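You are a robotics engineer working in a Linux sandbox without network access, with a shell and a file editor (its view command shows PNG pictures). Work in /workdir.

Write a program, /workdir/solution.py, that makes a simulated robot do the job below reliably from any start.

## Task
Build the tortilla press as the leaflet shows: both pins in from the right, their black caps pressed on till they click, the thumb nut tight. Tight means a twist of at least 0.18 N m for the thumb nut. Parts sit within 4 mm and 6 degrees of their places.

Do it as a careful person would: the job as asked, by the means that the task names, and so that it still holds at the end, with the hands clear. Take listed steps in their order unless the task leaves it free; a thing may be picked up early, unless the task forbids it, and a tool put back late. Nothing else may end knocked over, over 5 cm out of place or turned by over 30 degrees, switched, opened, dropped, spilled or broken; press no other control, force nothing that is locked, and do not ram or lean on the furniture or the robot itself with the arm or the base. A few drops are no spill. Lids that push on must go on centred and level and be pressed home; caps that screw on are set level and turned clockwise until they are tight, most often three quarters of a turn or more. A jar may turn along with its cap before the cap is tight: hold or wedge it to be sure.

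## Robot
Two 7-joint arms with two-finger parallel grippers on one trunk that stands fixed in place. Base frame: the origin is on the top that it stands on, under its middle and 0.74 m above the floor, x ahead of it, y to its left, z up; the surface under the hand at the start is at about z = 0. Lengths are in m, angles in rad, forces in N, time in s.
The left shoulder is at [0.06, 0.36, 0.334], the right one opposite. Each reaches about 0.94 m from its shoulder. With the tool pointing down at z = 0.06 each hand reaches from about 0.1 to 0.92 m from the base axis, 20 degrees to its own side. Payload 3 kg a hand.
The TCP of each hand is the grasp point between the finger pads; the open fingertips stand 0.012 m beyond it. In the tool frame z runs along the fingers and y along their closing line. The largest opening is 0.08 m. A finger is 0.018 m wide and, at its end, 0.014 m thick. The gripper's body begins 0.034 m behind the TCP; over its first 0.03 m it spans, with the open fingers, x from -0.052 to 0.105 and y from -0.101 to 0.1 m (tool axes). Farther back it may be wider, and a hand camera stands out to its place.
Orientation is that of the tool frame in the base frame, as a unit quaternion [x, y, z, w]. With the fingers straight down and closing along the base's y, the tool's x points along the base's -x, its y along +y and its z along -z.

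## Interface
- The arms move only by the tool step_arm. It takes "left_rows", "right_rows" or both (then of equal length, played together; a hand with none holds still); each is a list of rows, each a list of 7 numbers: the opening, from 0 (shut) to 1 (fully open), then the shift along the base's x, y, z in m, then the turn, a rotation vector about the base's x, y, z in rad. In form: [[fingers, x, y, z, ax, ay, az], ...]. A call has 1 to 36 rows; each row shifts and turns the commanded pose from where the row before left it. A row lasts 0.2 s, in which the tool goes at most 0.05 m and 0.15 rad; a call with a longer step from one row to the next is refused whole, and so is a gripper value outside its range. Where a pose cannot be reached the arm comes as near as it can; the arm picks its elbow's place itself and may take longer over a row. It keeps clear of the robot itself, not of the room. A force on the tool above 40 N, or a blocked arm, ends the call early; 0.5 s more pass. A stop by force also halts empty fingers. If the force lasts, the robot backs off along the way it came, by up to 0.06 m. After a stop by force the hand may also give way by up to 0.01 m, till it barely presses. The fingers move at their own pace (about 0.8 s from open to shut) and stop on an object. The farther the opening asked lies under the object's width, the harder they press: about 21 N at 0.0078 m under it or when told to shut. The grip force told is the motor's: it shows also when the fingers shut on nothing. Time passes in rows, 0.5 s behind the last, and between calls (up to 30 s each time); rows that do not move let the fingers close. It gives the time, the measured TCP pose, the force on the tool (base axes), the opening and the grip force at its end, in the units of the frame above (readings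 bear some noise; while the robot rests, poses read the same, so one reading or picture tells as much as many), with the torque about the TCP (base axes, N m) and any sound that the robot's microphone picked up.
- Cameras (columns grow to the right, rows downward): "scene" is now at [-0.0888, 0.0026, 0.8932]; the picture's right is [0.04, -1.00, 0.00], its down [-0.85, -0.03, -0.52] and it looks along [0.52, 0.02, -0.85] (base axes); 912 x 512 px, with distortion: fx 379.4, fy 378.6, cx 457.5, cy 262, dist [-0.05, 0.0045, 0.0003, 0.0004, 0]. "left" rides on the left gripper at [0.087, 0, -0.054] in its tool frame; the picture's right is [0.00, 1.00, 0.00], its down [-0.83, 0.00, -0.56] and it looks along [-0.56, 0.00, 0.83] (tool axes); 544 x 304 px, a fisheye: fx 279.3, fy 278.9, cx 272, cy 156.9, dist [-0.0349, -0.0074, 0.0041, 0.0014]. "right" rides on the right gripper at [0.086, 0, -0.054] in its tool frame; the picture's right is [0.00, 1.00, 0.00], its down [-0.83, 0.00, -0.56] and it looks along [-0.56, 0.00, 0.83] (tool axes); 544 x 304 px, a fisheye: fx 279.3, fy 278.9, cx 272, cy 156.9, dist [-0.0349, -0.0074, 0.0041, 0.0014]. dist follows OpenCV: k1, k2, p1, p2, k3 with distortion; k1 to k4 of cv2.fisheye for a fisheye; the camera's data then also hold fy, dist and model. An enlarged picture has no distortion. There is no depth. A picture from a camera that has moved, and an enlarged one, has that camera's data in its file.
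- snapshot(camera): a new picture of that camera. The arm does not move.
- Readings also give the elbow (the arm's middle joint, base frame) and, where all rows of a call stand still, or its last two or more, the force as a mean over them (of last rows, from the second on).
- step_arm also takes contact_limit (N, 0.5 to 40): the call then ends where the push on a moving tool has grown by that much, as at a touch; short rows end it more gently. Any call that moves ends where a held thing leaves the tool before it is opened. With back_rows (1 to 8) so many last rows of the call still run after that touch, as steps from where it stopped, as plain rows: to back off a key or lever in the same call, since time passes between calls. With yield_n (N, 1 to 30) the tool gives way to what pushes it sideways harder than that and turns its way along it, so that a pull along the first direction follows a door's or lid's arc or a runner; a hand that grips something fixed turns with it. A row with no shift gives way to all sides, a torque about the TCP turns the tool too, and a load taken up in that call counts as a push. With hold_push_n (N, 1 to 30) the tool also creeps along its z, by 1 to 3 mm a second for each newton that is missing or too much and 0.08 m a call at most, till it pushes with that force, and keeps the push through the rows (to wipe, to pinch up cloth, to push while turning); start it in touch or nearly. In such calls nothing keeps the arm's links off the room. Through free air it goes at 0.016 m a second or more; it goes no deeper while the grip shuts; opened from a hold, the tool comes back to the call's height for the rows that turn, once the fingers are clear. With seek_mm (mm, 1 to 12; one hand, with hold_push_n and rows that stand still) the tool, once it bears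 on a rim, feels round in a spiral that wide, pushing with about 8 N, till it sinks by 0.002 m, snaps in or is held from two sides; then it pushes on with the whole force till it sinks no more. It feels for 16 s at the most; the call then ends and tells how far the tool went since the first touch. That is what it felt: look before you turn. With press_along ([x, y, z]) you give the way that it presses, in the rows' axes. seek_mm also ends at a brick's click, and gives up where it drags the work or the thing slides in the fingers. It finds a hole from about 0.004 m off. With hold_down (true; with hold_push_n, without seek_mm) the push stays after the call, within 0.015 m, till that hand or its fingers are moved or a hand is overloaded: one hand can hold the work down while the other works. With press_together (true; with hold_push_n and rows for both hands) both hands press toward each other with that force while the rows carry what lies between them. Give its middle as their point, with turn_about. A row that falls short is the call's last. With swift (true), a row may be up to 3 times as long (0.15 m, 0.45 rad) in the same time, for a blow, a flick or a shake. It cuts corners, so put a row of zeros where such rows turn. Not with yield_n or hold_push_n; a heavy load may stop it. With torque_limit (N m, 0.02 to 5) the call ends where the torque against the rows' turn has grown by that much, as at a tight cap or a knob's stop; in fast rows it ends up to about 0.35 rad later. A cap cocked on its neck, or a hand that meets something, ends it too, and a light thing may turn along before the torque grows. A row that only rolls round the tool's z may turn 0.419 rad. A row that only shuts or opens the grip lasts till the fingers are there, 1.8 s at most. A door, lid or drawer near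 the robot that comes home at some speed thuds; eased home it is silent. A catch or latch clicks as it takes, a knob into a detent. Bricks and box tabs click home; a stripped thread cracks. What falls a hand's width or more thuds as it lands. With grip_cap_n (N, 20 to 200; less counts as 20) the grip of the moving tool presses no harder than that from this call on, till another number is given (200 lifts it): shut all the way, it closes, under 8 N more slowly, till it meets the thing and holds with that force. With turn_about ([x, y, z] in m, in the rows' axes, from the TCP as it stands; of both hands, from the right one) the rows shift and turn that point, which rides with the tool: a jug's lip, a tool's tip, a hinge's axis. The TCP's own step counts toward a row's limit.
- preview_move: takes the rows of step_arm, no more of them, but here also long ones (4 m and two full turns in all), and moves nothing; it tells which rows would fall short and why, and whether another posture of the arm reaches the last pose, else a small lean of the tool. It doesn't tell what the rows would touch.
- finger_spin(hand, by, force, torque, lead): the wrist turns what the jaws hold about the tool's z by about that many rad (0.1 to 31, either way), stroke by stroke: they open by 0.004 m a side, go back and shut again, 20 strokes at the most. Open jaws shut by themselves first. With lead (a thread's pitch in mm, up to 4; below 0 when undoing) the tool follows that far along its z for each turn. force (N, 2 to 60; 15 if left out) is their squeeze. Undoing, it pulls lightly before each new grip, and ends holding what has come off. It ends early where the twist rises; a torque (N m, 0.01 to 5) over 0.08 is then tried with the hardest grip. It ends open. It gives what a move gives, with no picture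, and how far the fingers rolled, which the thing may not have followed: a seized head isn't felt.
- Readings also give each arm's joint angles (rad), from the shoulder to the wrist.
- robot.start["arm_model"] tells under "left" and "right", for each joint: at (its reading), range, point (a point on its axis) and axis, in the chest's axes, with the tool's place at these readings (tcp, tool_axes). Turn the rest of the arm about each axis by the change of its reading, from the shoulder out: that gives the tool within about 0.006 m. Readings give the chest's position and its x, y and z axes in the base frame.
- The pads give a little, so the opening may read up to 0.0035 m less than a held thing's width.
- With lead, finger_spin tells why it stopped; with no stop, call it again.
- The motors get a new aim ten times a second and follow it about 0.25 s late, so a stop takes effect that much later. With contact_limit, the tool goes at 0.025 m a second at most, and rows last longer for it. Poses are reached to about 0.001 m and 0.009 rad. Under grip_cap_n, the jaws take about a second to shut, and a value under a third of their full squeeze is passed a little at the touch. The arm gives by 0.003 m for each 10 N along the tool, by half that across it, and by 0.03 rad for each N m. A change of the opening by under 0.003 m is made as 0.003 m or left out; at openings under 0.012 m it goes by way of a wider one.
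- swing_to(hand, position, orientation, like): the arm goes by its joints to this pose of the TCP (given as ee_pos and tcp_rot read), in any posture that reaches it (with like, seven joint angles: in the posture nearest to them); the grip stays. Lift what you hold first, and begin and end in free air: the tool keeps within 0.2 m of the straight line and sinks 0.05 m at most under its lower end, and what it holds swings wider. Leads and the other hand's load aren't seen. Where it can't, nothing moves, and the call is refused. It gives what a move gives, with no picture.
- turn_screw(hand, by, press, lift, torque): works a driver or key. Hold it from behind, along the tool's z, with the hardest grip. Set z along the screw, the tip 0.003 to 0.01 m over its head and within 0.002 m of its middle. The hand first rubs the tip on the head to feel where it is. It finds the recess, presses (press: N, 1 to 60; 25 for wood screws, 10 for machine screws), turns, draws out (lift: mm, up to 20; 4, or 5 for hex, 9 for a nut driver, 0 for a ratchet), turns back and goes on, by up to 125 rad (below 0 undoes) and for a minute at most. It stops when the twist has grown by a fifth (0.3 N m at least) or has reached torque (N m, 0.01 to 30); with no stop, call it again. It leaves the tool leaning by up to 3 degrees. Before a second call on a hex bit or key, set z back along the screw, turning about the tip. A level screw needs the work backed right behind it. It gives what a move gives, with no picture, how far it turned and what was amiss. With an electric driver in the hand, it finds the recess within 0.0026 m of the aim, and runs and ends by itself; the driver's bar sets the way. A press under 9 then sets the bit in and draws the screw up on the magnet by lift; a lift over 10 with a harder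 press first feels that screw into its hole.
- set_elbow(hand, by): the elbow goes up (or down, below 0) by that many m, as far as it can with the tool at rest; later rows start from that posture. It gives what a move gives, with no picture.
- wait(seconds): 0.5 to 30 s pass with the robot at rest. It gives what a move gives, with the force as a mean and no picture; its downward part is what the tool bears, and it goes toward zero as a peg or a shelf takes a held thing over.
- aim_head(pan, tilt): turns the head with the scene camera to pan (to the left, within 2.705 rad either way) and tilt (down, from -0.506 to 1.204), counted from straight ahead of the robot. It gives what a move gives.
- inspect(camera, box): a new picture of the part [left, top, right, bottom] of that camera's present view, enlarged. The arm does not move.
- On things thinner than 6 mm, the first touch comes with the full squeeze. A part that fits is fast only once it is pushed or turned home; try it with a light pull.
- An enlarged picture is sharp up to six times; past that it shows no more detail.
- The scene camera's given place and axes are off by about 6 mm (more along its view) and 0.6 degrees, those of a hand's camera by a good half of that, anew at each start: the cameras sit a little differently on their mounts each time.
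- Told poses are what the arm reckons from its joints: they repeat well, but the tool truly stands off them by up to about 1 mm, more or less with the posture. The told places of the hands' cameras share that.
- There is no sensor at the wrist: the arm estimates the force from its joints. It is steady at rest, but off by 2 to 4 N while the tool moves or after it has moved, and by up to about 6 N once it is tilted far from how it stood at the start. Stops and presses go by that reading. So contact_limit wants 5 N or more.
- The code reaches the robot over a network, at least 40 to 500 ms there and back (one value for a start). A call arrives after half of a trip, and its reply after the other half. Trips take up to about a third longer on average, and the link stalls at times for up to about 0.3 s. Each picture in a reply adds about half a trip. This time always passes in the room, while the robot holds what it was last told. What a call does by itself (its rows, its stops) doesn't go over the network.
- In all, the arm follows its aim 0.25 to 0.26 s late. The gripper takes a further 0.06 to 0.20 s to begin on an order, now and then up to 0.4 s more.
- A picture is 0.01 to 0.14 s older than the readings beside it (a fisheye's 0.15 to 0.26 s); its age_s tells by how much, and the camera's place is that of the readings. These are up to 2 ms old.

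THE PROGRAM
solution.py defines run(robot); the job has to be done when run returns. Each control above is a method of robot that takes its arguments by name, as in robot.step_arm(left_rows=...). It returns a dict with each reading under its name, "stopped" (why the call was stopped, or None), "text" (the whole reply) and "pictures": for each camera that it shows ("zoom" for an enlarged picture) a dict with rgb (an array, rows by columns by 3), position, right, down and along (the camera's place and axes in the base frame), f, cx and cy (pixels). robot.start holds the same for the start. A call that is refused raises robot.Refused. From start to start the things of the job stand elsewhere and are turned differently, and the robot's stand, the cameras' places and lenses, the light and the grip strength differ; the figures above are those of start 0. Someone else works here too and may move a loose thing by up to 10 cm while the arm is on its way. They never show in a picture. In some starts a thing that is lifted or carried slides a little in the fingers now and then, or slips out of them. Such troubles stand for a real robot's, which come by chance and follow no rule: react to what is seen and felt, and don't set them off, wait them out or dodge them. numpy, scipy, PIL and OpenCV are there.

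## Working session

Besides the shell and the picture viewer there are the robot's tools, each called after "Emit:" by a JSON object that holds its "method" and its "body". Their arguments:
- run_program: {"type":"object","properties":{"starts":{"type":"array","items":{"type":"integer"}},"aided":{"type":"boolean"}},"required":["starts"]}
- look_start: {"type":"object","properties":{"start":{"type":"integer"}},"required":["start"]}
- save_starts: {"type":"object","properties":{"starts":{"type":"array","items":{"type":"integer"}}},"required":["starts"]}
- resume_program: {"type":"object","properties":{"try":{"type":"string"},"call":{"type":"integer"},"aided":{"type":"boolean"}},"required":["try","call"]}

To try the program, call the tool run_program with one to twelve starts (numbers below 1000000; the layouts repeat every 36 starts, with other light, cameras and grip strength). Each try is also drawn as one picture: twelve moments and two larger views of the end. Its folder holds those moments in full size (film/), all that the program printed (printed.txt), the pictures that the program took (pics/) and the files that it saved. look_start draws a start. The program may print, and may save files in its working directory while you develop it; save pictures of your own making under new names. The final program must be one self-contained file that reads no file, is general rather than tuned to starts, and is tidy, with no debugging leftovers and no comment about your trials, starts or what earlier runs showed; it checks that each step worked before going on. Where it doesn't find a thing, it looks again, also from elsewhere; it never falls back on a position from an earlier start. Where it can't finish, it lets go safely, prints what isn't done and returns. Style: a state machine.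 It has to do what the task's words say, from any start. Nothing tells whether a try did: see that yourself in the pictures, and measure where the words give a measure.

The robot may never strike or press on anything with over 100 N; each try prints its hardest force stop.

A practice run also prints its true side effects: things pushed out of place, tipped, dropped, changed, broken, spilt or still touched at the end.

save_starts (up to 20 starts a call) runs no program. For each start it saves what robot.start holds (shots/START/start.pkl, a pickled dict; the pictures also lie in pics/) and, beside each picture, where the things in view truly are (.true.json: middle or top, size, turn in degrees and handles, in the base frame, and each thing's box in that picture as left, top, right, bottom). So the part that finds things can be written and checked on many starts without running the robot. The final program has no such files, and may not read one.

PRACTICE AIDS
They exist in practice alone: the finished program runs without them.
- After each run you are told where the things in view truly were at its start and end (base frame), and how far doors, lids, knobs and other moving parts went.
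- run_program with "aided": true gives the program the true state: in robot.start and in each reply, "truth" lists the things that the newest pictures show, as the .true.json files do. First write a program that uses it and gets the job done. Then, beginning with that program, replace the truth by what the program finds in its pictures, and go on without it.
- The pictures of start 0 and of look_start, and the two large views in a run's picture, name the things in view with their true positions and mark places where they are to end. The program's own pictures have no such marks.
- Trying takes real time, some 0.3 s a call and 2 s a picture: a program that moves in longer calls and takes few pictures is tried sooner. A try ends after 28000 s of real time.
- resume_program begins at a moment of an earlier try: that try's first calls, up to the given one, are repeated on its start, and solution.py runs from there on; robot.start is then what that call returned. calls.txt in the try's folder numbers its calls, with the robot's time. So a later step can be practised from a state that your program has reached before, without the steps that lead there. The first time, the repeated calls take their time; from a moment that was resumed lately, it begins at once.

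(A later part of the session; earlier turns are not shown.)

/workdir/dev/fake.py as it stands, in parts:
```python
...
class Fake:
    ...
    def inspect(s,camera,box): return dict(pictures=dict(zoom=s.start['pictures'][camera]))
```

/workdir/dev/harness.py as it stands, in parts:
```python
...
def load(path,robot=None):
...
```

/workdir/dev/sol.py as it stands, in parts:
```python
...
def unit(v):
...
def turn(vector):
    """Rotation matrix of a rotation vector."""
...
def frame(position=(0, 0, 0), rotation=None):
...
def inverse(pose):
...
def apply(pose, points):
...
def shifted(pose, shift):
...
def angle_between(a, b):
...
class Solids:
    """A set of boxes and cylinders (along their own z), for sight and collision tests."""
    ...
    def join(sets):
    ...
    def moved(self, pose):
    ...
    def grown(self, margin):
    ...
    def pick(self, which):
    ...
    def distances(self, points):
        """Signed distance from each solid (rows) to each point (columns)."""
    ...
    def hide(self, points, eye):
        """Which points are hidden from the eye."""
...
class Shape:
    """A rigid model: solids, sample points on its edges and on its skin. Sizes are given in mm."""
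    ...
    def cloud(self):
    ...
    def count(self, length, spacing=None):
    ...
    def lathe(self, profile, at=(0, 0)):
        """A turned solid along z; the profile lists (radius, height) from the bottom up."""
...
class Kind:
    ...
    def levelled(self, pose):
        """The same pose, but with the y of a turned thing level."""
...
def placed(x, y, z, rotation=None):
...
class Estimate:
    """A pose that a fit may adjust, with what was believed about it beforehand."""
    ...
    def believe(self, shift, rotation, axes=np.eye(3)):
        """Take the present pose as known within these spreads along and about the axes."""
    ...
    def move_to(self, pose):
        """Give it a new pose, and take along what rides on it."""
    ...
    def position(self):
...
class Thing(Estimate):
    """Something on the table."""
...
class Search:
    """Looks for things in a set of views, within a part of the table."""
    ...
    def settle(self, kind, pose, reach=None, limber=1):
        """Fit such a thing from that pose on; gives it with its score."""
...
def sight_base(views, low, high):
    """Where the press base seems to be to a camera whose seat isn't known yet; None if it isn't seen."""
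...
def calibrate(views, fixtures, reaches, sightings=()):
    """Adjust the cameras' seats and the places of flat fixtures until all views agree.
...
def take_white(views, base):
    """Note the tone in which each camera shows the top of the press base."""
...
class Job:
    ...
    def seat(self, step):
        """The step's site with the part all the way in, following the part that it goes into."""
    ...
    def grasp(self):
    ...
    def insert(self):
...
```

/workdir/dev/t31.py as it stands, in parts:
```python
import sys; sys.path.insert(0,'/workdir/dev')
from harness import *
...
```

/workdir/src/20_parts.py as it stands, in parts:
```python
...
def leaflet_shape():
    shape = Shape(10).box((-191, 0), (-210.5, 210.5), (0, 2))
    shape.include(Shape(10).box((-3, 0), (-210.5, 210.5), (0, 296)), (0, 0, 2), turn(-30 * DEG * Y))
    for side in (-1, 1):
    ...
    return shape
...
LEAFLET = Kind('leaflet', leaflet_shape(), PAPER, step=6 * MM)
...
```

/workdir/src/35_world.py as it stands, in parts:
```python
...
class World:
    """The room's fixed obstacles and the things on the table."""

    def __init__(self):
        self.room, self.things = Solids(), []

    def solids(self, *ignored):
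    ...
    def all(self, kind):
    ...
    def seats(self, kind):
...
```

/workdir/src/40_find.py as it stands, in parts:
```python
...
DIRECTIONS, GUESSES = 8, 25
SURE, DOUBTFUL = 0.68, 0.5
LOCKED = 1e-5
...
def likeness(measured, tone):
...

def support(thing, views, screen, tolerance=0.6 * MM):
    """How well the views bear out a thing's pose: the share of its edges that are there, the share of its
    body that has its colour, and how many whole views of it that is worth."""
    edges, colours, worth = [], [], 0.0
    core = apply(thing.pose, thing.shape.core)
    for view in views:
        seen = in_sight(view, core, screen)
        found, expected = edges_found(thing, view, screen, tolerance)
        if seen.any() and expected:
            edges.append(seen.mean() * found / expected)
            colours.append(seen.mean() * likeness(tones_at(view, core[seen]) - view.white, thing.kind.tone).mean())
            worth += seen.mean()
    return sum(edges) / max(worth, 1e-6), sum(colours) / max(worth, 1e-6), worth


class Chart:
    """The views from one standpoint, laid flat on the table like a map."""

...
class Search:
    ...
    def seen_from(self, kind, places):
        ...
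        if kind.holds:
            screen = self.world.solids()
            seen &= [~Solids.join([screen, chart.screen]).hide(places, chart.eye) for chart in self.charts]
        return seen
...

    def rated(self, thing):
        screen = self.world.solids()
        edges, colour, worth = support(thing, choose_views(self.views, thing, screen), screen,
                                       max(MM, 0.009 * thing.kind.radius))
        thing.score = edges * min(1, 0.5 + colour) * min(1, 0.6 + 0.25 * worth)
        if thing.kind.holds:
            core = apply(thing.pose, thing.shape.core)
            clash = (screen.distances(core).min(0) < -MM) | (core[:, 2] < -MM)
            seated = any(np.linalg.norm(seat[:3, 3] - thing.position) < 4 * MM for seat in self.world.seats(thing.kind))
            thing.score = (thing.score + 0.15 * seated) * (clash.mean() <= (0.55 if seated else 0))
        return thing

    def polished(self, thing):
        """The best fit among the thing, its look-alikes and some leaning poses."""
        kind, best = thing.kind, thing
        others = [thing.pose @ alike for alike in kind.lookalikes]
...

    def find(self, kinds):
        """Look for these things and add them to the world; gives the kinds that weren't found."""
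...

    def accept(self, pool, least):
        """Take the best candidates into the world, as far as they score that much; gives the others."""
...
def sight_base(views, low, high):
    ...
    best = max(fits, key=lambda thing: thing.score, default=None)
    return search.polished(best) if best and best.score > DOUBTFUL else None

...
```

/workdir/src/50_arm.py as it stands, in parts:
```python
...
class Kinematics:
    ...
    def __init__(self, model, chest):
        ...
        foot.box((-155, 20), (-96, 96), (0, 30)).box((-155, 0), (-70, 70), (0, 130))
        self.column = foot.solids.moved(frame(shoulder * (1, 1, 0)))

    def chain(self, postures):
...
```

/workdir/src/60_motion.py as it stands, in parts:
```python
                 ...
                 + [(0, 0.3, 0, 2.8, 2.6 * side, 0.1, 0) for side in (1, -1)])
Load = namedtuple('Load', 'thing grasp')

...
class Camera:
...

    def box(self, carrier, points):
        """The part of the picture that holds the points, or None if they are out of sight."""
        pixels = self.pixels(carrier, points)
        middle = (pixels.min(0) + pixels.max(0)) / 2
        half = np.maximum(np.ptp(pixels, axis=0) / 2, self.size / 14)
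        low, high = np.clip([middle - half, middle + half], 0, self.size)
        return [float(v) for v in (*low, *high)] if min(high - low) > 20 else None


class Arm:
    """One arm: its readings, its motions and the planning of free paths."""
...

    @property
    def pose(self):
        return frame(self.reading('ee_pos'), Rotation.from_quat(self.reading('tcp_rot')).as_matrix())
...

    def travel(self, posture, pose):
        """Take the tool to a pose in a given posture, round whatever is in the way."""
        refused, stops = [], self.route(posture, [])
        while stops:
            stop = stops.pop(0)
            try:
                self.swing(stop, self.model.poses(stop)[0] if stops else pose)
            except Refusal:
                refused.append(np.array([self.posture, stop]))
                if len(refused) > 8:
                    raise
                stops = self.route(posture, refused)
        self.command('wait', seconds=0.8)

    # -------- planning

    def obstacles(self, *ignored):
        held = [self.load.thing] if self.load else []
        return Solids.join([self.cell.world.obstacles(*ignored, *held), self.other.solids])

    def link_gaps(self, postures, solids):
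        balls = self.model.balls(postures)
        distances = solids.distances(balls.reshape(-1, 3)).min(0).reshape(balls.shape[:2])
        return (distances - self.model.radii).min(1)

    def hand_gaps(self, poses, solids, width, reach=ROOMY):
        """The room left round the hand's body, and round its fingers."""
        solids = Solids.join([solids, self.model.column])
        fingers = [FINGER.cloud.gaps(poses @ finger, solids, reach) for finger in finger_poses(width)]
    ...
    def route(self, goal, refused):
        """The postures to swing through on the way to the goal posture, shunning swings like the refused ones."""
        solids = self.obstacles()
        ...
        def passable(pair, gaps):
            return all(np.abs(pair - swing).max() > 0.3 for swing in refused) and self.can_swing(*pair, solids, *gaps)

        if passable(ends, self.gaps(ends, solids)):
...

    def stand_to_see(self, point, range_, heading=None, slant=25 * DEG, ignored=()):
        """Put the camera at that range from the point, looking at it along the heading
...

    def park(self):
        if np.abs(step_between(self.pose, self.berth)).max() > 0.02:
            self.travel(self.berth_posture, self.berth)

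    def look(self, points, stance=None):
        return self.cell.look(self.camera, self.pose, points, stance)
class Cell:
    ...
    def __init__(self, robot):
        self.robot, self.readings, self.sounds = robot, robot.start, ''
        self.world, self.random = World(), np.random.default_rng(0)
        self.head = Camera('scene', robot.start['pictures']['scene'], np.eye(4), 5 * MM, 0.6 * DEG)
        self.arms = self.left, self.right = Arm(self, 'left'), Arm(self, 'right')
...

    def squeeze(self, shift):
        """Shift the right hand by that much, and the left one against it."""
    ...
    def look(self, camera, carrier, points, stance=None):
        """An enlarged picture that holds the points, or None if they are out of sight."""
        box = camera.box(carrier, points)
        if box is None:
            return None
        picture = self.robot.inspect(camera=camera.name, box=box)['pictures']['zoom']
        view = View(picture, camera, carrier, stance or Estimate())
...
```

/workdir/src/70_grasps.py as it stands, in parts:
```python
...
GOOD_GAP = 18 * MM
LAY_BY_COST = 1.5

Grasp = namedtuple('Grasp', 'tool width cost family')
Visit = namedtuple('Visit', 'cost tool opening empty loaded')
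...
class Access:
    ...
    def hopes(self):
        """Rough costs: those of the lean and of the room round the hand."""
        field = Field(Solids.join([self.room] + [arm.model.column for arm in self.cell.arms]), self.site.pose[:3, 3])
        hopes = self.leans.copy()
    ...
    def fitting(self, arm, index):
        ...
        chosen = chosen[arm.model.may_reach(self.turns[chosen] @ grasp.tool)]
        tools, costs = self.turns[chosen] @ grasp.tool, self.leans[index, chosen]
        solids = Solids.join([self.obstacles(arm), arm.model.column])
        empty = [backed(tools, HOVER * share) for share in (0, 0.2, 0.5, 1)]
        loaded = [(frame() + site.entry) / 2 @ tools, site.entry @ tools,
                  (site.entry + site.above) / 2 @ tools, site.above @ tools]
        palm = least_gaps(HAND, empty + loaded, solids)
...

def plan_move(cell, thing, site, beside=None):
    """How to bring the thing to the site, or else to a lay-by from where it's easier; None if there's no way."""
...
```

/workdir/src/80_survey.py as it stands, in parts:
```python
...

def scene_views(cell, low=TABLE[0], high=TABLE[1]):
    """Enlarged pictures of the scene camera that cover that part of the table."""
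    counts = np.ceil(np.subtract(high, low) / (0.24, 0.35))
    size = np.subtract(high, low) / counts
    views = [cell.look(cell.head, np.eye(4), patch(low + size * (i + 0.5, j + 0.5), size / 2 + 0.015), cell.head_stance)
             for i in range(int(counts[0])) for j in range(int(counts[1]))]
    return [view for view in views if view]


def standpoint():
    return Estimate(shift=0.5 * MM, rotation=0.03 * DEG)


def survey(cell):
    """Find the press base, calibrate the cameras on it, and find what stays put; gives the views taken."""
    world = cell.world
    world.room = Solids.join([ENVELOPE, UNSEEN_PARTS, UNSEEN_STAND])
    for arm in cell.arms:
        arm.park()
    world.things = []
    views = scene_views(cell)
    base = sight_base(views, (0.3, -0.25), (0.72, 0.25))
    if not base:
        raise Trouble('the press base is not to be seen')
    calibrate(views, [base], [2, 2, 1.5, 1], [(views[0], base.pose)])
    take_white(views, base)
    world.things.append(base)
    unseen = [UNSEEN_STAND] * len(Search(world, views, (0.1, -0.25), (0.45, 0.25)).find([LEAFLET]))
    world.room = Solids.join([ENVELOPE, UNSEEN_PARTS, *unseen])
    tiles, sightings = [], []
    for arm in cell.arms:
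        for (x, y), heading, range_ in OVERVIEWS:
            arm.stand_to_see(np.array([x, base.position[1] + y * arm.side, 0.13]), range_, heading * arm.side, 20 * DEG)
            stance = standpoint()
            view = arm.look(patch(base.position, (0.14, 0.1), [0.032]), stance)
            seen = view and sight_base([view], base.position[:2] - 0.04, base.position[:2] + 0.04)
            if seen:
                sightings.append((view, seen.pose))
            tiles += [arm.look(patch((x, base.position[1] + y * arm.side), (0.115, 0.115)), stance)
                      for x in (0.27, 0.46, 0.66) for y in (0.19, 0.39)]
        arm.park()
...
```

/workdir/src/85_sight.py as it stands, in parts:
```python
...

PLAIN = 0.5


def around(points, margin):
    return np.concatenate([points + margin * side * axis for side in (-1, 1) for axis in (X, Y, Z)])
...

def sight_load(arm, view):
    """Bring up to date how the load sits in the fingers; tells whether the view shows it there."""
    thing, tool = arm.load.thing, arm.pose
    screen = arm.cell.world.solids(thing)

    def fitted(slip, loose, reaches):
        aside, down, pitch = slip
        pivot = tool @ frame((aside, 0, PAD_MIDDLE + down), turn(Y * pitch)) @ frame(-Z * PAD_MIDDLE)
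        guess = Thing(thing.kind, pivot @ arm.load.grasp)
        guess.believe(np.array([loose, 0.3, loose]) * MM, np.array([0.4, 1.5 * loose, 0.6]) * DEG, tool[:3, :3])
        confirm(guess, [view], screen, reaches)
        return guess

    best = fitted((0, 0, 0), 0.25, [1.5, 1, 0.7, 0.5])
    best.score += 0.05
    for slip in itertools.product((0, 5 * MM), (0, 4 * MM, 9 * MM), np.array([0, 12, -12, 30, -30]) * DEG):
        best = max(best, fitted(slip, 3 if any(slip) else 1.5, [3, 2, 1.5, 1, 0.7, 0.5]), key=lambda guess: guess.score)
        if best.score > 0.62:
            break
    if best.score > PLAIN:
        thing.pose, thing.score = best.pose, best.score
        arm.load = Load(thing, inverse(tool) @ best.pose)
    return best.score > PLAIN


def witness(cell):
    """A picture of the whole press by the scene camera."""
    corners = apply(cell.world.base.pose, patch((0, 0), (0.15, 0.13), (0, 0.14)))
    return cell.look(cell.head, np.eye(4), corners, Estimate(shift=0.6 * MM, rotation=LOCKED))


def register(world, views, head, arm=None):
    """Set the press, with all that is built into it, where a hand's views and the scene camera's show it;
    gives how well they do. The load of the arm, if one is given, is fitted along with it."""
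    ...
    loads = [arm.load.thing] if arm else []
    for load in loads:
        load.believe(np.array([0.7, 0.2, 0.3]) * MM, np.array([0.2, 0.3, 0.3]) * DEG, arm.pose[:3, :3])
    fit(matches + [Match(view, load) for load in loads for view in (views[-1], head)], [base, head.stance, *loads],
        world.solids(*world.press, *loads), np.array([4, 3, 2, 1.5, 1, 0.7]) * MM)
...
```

```bash
cd /workdir && cp -r src /tmp/src_before_$(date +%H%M) && cat > dev/ed.py <<'EOF'
def sub(path, old, new):
    p='/workdir/src/'+path if not path.startswith('/') else path
    s=open(p).read()
    assert s.count(old)==1, (s.count(old), old)
    open(p,'w').write(s.replace(old,new))
def between(path, start, end, new):
    p='/workdir/src/'+path if not path.startswith('/') else path
    s=open(p).read()
    assert s.count(start)==1, (s.count(start), start)
    i=s.index(start); j=s.index(end,i+1) if end else len(s)
    open(p,'w').write(s[:i]+new+s[j:])
EOF
cat > /tmp/e.py <<'EOF'
import sys; sys.path.insert(0,'/workdir/dev')
from ed import *
# leaflet
sub('20_parts.py',"(0, 296)), (0, 0, 2), turn(-30 * DEG * Y))","(0, 296)), (-2, 0, 5), turn(-30 * DEG * Y))")
# world
sub('35_world.py','''    """The room's fixed obstacles and the things on the table."""

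    def __init__(self):
        self.room, self.things = Solids(), []
''','''    """The room's fixed obstacles, the things on the table, and the places where a thing was looked for in vain."""

    def __init__(self):
        self.room, self.things, self.misses = Solids(), [], []
''')
sub('35_world.py','''    @property
    def base(self):''','''    def screen(self):
        """What may hide a place from a camera."""
        return Solids.join([self.solids(), *(stand.solids.grown(6 * MM) for stand in self.all(LEAFLET))])

    def distrust(self, thing):
        return 0.12 * sum(np.linalg.norm(miss - thing.position) < 10 * MM for miss in self.misses)

    @property
    def base(self):''')
# find
sub('40_find.py',"SURE, DOUBTFUL = 0.68, 0.5","SURE, LIKELY, PLAIN, FAINT = 0.68, 0.6, 0.5, 0.4")
between('40_find.py','def support(','class Chart','''def support(thing, views, screen, tolerance=0.6 * MM):
    """How well the views bear out a thing's pose: the share of its edges that are there, the share of its
    body that has its colour, and from how many standpoints it is wholly seen."""
    edges, colours, shares = [], [], Counter()
    core = apply(thing.pose, thing.shape.core)
    for view in views:
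        seen = in_sight(view, core, screen)
        found, expected = edges_found(thing, view, screen, tolerance)
        if seen.any() and expected:
            edges.append(seen.mean() * found / expected)
            colours.append(seen.mean() * likeness(tones_at(view, core[seen]) - view.white, thing.kind.tone).mean())
            shares[id(view.stance)] += seen.mean()
    total = max(shares.total(), 1e-6)
    return sum(edges) / total, sum(colours) / total, sum(min(share, 1) for share in shares.values())


''')
sub('40_find.py',"""            screen = self.world.solids()
            seen &=""","""            screen = self.world.screen()
            seen &=""")
between('40_find.py','    def rated(','    def polished','''    def rated(self, thing):
        world, kind = self.world, thing.kind
        screen = world.screen() if kind.holds else world.solids()
        edges, colour, worth = support(thing, choose_views(self.views, thing, screen), screen,
                                       max(MM, 0.009 * kind.radius))
        thing.score = edges * min(1, 0.5 + colour) * min(1, 0.6 + 0.25 * worth)
        if kind.holds:
            core = apply(thing.pose, thing.shape.core)
            clash = (world.solids().distances(core).min(0) < -MM) | (core[:, 2] < -MM)
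            seated = any(np.linalg.norm(seat[:3, 3] - thing.position) < 4 * MM for seat in world.seats(kind))
            thing.score += 0.22 * seated - world.distrust(thing)
            thing.score *= clash.mean() <= (0.55 if seated else 0)
        return thing

''')
between('40_find.py','    def find(','    def accept','''    def find(self, kinds, least=SURE):
        """Look for these things and add to the world those that score that much; gives the kinds that weren't
        found. The candidates that are left over stay in `leads`."""
        self.wanted, self.leads = list(kinds), []
        for kind in dict.fromkeys(kinds):
            self.leads = self.accept(self.leads + self.candidates(kind), SURE)
        self.leads = self.accept(self.leads, least)
        return self.wanted

''')
sub('40_find.py',"best.score > DOUBTFUL else None","best.score > PLAIN else None")
sub('85_sight.py',"PLAIN = 0.5\n\n\n","")
# arm
sub('50_arm.py','''        self.column = foot.solids.moved(frame(shoulder * (1, 1, 0)))
''','''        guard = Shape(50).lathe([(106, 0), (106, 55), (97, 55), (97, 175), (76, 175), (76, 400)])
        guard.box((-185, 45), (-122, 122), (0, 55)).box((-185, 0), (-97, 97), (0, 160))
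        self.column, self.keep_out = (shape.solids.moved(frame(shoulder * (1, 1, 0))) for shape in (foot, guard))
''')
sub('60_motion.py',"solids = Solids.join([solids, self.model.column])","solids = Solids.join([solids, self.model.keep_out])")
sub('70_grasps.py',"solids = Solids.join([self.obstacles(arm), arm.model.column])","solids = Solids.join([self.obstacles(arm), arm.model.keep_out])")
sub('70_grasps.py',"[arm.model.column for arm in self.cell.arms]","[arm.model.keep_out for arm in self.cell.arms]")
sub('60_motion.py',"Load = namedtuple('Load', 'thing grasp')","Load = namedtuple('Load', 'thing grasp down')")
between('60_motion.py','    def box(self, carrier','class Arm','''    def box(self, carrier, points):
        """The part of the picture that holds the points, or that is nearest to them."""
        pixels = np.clip(self.pixels(carrier, points), 0, self.size)
        half = np.maximum(np.ptp(pixels, axis=0) / 2, self.size / 14)
        middle = np.clip((pixels.min(0) + pixels.max(0)) / 2, half, self.size - half)
        return np.r_[middle - half, middle + half].tolist()


''')
between('60_motion.py','    def travel(','    # -------- planning','''    def travel(self, posture, pose):
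        """Take the tool to a pose in a given posture, round whatever is in the way.
        A swing that is refused is cut in two; if a short one is, that posture is shunned."""
        refused, stops = [], self.route(posture, [])
        while stops:
            try:
                self.swing(stops[0], self.model.poses(stops[0])[0] if stops[1:] else pose)
                stops.pop(0)
            except Refusal:
                if np.abs(self.posture - stops[0]).max() > 0.25:
                    stops.insert(0, (self.posture + stops[0]) / 2)
                elif stops[1:] and len(refused) < 6:
                    refused.append(stops[0])
                    stops = self.route(posture, refused)
                else:
                    self.cell.shunned.append(pose)
                    raise
        self.command('wait', seconds=0.8)

    def hold(self, thing):
        """Note how the thing sits in the fingers, and which way gravity pulls it there."""
        self.load = Load(thing, inverse(self.pose) @ thing.pose, -self.pose[2, :3])

''')
sub('60_motion.py','''on the way to the goal posture, shunning swings like the refused ones."""''','''on the way to the goal posture, keeping off the refused ones."""''')
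sub('60_motion.py','''            return all(np.abs(pair - swing).max() > 0.3 for swing in refused) and self.can_swing(*pair, solids, *gaps)
''','''            track = np.linspace(*pair, 40)
            return (all(np.abs(track - posture).max(1).min() > 0.9 * min(np.abs(ends - posture).max(1).min(), 0.3)
                        for posture in refused) and self.can_swing(*pair, solids, *gaps))
''')
between('60_motion.py','    def stand_to_see(','    def park','''    def stand_to_see(self, point, range_, heading=None, slant=25 * DEG, ignored=(), earlier=()):
        """Put the camera at that range from the point, looking at it along the heading (seen from above),
        at the slant from upright and from another side than the earlier views, as nearly as the room allows."""
        yaws, slants = (g.ravel() for g in np.meshgrid(np.arange(0, 360, 22.5) * DEG, np.array([5, 20, 35, 50]) * DEG))
        sight = turn(-28 * DEG * Y) @ Z
        poses = np.array([frame(point, turn(Z * yaw) @ turn(Y * (np.pi + 28 * DEG - s)))
                          @ frame(-range_ * sight - self.camera.seat[:3, 3]) for yaw, s in zip(yaws, slants)])
        eyes = self.camera.pose(poses)[:, :3, 3]
        solids = self.obstacles()
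        postures, costs = self.postures(poses, solids)
        costs += 3 * np.abs(slants - slant)
        if heading is not None:
            costs += 4 * (1 - np.cos(yaws - heading))
        for view in earlier:
            costs += 3 * np.exp(-(angle_between(eyes - point, view.eye - point) / (30 * DEG)) ** 2)
        screen = self.obstacles(*ignored)
        target = point + 12 * MM * np.array([X, -X, Y, -Y, Z]) + 5 * MM * Z
        costs += [3 * screen.hide(target, eye).mean() for eye in eyes]
        costs[self.gaps(postures, solids) < 20 * MM] = np.inf
        for best in np.argsort(costs)[:4]:
            if np.isfinite(costs[best]):
                try:
                    return self.travel(postures[best], poses[best])
                except Trouble as trouble:
                    print('Another viewpoint is tried:', trouble)
        raise Trouble(f'the {self.name} camera cannot get a view')

''')
sub('60_motion.py','''        self.world, self.random = World(), np.random.default_rng(0)
''','''        self.world, self.random, self.shunned = World(), np.random.default_rng(0), []
''')
sub('60_motion.py','''    def squeeze(self, shift):''','''    def park(self):
        for arm in sorted(self.arms, key=lambda arm: -arm.pose[2, 3]):
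            arm.park()

    def squeeze(self, shift):''')
sub('60_motion.py','''        """An enlarged picture that holds the points, or None if they are out of sight."""
        box = camera.box(carrier, points)
        if box is None:
            return None
        picture = self.robot.inspect(camera=camera.name, box=box)['pictures']['zoom']''','''        """An enlarged picture that holds the points."""
        picture = self.robot.inspect(camera=camera.name, box=camera.box(carrier, points))['pictures']['zoom']''')
# shunned poses
sub('70_grasps.py','''        tools, costs = self.turns[chosen] @ grasp.tool, self.leans[index, chosen]
''','''        tools, costs = self.turns[chosen] @ grasp.tool, self.leans[index, chosen]
        for shunned in self.cell.shunned:
            costs = costs + 3 * ((np.linalg.norm(tools[:, :3, 3] - shunned[:3, 3], axis=1) < 25 * MM)
                                 & (np.einsum('nij,ij->n', tools[:, :3, :3], shunned[:3, :3]) > 2.8))
''')
EOF
python3 /tmp/e.py
```

```text
(no output)
```

```bash
cd /workdir && cat > /tmp/e.py <<'EOF'
import sys; sys.path.insert(0,'/workdir/dev')
from ed import *
sub('60_motion.py',"""                    self.cell.shunned.append(pose)
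                    raise""","""                    raise""")
between('80_survey.py','def scene_views(',None,'''def scene_views(cell, low=TABLE[0], high=TABLE[1]):
    """Park the arms, and take enlarged pictures of the scene camera that cover that part of the table."""
    cell.park()
    counts = np.ceil(np.subtract(high, low) / (0.24, 0.35))
    size = np.subtract(high, low) / counts
    return [cell.look(cell.head, np.eye(4), patch(low + size * (i + 0.5, j + 0.5), size / 2 + 0.015), cell.head_stance)
            for i in range(int(counts[0])) for j in range(int(counts[1]))]


def standpoint():
    return Estimate(shift=0.5 * MM, rotation=0.03 * DEG)


def region(spot, reach):
    """The corners of the part of the table that lies within reach of the spot."""
    return np.clip([spot[:2] - reach, spot[:2] + reach], *TABLE)


def survey(cell):
    """Find the press base, calibrate the cameras on it, and find what stays put; gives the views taken."""
    world = cell.world
    world.room, world.things = Solids.join([ENVELOPE, UNSEEN_PARTS, UNSEEN_STAND]), []
    views = scene_views(cell)
    base = sight_base(views, (0.3, -0.25), (0.72, 0.25))
    if not base:
        raise Trouble('the press base is not to be seen')
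    calibrate(views, [base], [2, 2, 1.5, 1], [(views[0], base.pose)])
    take_white(views, base)
    world.things.append(base)
    unseen = [UNSEEN_STAND] * len(Search(world, views, (0.1, -0.25), (0.45, 0.25)).find([LEAFLET], FAINT))
    world.room = Solids.join([ENVELOPE, UNSEEN_PARTS, *unseen])
    tiles, sightings = [], []
    for arm in cell.arms:
        for (x, y), heading, range_ in OVERVIEWS:
            arm.stand_to_see(np.array([x, base.position[1] + y * arm.side, 0.13]), range_, heading * arm.side, 20 * DEG)
            stance = standpoint()
            view = arm.look(patch(base.position, (0.14, 0.1), [0.032]), stance)
            seen = sight_base([view], *region(base.position, 0.04))
            if seen:
                sightings.append((view, seen.pose))
            middles = [np.array([x, base.position[1] + y * arm.side, 0]) for x in (0.27, 0.46, 0.66) for y in (0.19, 0.39)]
            tiles += [arm.look(patch(middle, (0.115, 0.115)), stance) for middle in middles]
        arm.park()
    if len({id(view.mount) for view, _ in sightings}) < len(cell.arms):
        raise Trouble('a hand camera does not see the press base')
    views += [view for view, _ in sightings]
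    calibrate(views, [base], [2, 2, 1.5, 1], sightings)
    take_white(views, base)
    views += tiles
    world.room = Solids.join([ENVELOPE, *unseen])
    for stand in world.all(LEAFLET):
        world.things.remove(stand)
        fits = [Search(world, views).settle(LEAFLET, stand.pose @ placed(x, 0, 0)) for x in range(-15, 16, 5)]
        world.things.append(max(fits, key=lambda fitted: fitted.score))
    if Search(world, views).find([PIN_BOARD, POST_BOARD], FAINT):
        raise Trouble('the boards with the parts are not to be seen')
    calibrate(views, [thing for thing in world.things if thing.kind is not LEAFLET], [3, 2, 1.5, 1])
    return views


def blind_spot(world, views, low, high):
    """The middle of the part of the table that the views show least well."""
    xs, ys = (np.arange(a, b, 0.02) for a, b in zip(low, high))
    points = np.stack(np.meshgrid(xs, ys, [0.015]), -1).reshape(-1, 3)
    screen, sharpness = world.screen(), {}
    for view in views:
        shown = in_sight(view, points, screen) * np.minimum(view.f / np.linalg.norm(points - view.eye, axis=1) * MM, 3)
        sharpness[id(view.stance)] = np.maximum(sharpness.get(id(view.stance), 0), shown)
    lack = 0.6 ** sum(sharpness.values()) * (screen.distances(points + 0.03 * Z).min(0) > 0)
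    for stand in world.all(LEAFLET):
        lack *= stand.solids.distances(points).min(0) > 0.016
    lack *= np.hypot(points[:, 0] - 0.06, np.abs(points[:, 1]) - 0.36) > 0.12
    nearness = np.exp(-((points[:, None] - points[None]) ** 2).sum(2) / 0.08 ** 2)
    return points[(nearness @ lack * (lack > 0)).argmax()]


def look_closely(cell, spot, half):
    """Two views of a patch of the table by a hand's camera, from different sides."""
    arm, views = cell.arms_for(spot)[0], []
    arm.other.park()
    for _ in range(2):
        arm.stand_to_see(spot, 0.16 + half, earlier=views)
        views.append(arm.look(patch(spot, (half, half), spot[2] + np.array([-0.02, 0.02])), standpoint()))
    return views


def hunt(cell, kinds, views, low=TABLE[0], high=TABLE[1], looks=20):
    """Search the views for these things. While some are missing, look closely at what might be one of them, or
    else at what the views show least well; gives the kinds that stay missing."""
    world, search = cell.world, Search(cell.world, views, low, high)
    missing, leads = search.find(kinds), search.leads
    for look in range(looks):
        if not missing:
            break
        lead = max((lead for lead in leads if lead.kind in missing), key=lambda lead: lead.score, default=None)
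        follow = lead and lead.score > (FAINT if look % 2 else PLAIN)
        spot, half = (lead.position, lead.kind.radius + 0.03) if follow else (blind_spot(world, views, low, high), 0.11)
        close = look_closely(cell, spot, half)
        views, search = views + close, Search(world, close, *region(spot, 0.03 if follow else half))
        missing = search.find(missing, LIKELY if follow else SURE)
        leads = [other for other in leads + search.leads
                 if not follow or np.linalg.norm(other.position - spot) > 0.02]
    return missing


def seek(cell, thing):
    """Look afresh for a thing: where it was last known, round there, and all over the table."""
    world, spot = cell.world, thing.position
    world.things.remove(thing)
    views = look_closely(cell, spot, thing.kind.radius + 0.05)
    if resight(world, thing, views) and thing.score - world.distrust(thing) > LIKELY:
        world.things.append(thing)
    elif hunt(cell, [thing.kind], views, *region(spot, 0.05), looks=0):
        views += scene_views(cell)
        if hunt(cell, [thing.kind], views, *region(spot, 0.15), looks=5):
            hunt(cell, [thing.kind], views)


def seek_press(cell):
    """Make sure that the press stands where it's believed to, and else find it again."""
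    world, base = cell.world, cell.world.base
    cell.park()
    if register(world, [], witness(cell)) < PLAIN:
        bare = World()
        low, high = region(base.position, 0.12)
        if Search(bare, scene_views(cell, low - 0.1, high + 0.1), low, high).find([BASE], FAINT):
            raise Trouble('the press is not to be seen')
        turns = [bare.base.pose, bare.base.pose @ HALF_TURNS[2]]
        base.move_to(max(turns, key=lambda pose: pose[:3, 0] @ base.pose[:3, 0]))
''')
between('85_sight.py','def sight_load(','def witness','''def sight_load(arm, view):
    """Bring up to date how the load sits in the fingers; tells whether the view shows it there."""
    (thing, grasp, down), tool = arm.load, arm.pose
    screen = arm.cell.world.solids(thing)

    def slipped(shift, pitch):
        return Thing(thing.kind, tool @ frame(Z * PAD_MIDDLE, turn(Y * pitch)) @ frame(shift - Z * PAD_MIDDLE) @ grasp)

    def fitted(guess, loose, reaches):
        guess.believe(np.array([loose, 0.3, loose]) * MM, np.array([0.4, 1.5 * loose, 0.6]) * DEG, tool[:3, :3])
        confirm(guess, [view], screen, reaches)
        return guess

    def promise(guess):
        found, expected = edges_found(guess, view, screen, 2 * MM)
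        return found / (expected + 5)

    best = fitted(slipped(0 * Z, 0), 0.25, [1.5, 1, 0.7, 0.5])
    best.score += 0.05
    if best.score < 0.9:
        ways = np.unique(unit(np.array([down, -tool[2, :3]]) * (1, 0, 1)).round(1), axis=0)
        pitch = max(4 * MM / thing.kind.radius, 2.5 * DEG)
        pitches = np.arange(-int(35 * DEG / pitch), 35 * DEG / pitch) * pitch
        slips = [slipped(way * slide, pitch) for way in ways for slide in np.arange(-6, 31, 3) * MM for pitch in pitches]
        for guess in [slipped(0 * Z, 0), *sorted(slips, key=promise)[-4:]]:
            best = max(best, fitted(guess, 2, [3, 2, 1.5, 1, 0.7, 0.5]), key=lambda guess: guess.score)
    if best.score > PLAIN:
        thing.pose, thing.score = best.pose, best.score
        arm.hold(thing)
    return best.score > PLAIN


''')
sub('85_sight.py','''    for load in loads:
        arm.load = Load(load, inverse(arm.pose) @ load.pose)
''','''    for load in loads:
        arm.hold(load)
''')
sub('70_grasps.py','''def plan_move(''','''def plan_drag(cell, thing):
    """How shut fingertips, set on top of a thing, can draw it out of a tight spot; None if there's no way."""
    pose, skin = thing.kind.levelled(thing.pose), apply(thing.pose, thing.shape.skin[:, 0])
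    solids = cell.world.solids(thing)
    walls = solids.pick(solids.poses[:, 2, 3] + (np.abs(solids.poses[:, 2, :3]) * solids.halves).sum(1)
                        > skin[:, 2].min() + 3 * MM)
    ways = np.array([turn(Z * angle * DEG) @ X for angle in range(0, 360, 15)])
    gaps = np.array([thing.shape.cloud.gaps(np.array([shifted(thing.pose, way * DRAG * share) for way in ways]),
                                            walls, DRAG) for share in (0, 0.2, 0.6, 1)])
    merits = gaps.sum(0) - 0.1 * np.linalg.norm(thing.position[:2] + DRAG * ways[:, :2] - (0.5, 0), axis=1)
    central = np.linalg.norm(skin[:, :2] - thing.position[:2], axis=1) < 12 * MM
    top = np.r_[thing.position[:2], skin[central, 2].max() + 12 * MM]
    for index in np.argsort(-merits)[:6]:
        if gaps[:, index].min() > min(gaps[0, index], 0) - MM:
            way = ways[index]
            touches = [Grasp(inverse(pose) @ frame(top + way * aside * MM, turn(Z * yaw * DEG) @ turn(Y * np.pi)),
                             0.0, aside / 8, (yaw, aside)) for yaw in range(0, 360, 15) for aside in (0, 4, 7)]
            access = Access(cell, thing, Site(shifted(pose, way * DRAG), way, DRAG, 20 * DEG), touches)
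            for arm in cell.arms_for(thing.position):
                if visit := access.best(arm):
                    return arm, visit, way * DRAG
    return None


def plan_move(''')
sub('70_grasps.py','LAY_BY_COST = 1.5\n','LAY_BY_COST = 1.5\nDRAG = 30 * MM\n')
EOF
python3 /tmp/e.py
```

```text
(no output)
```

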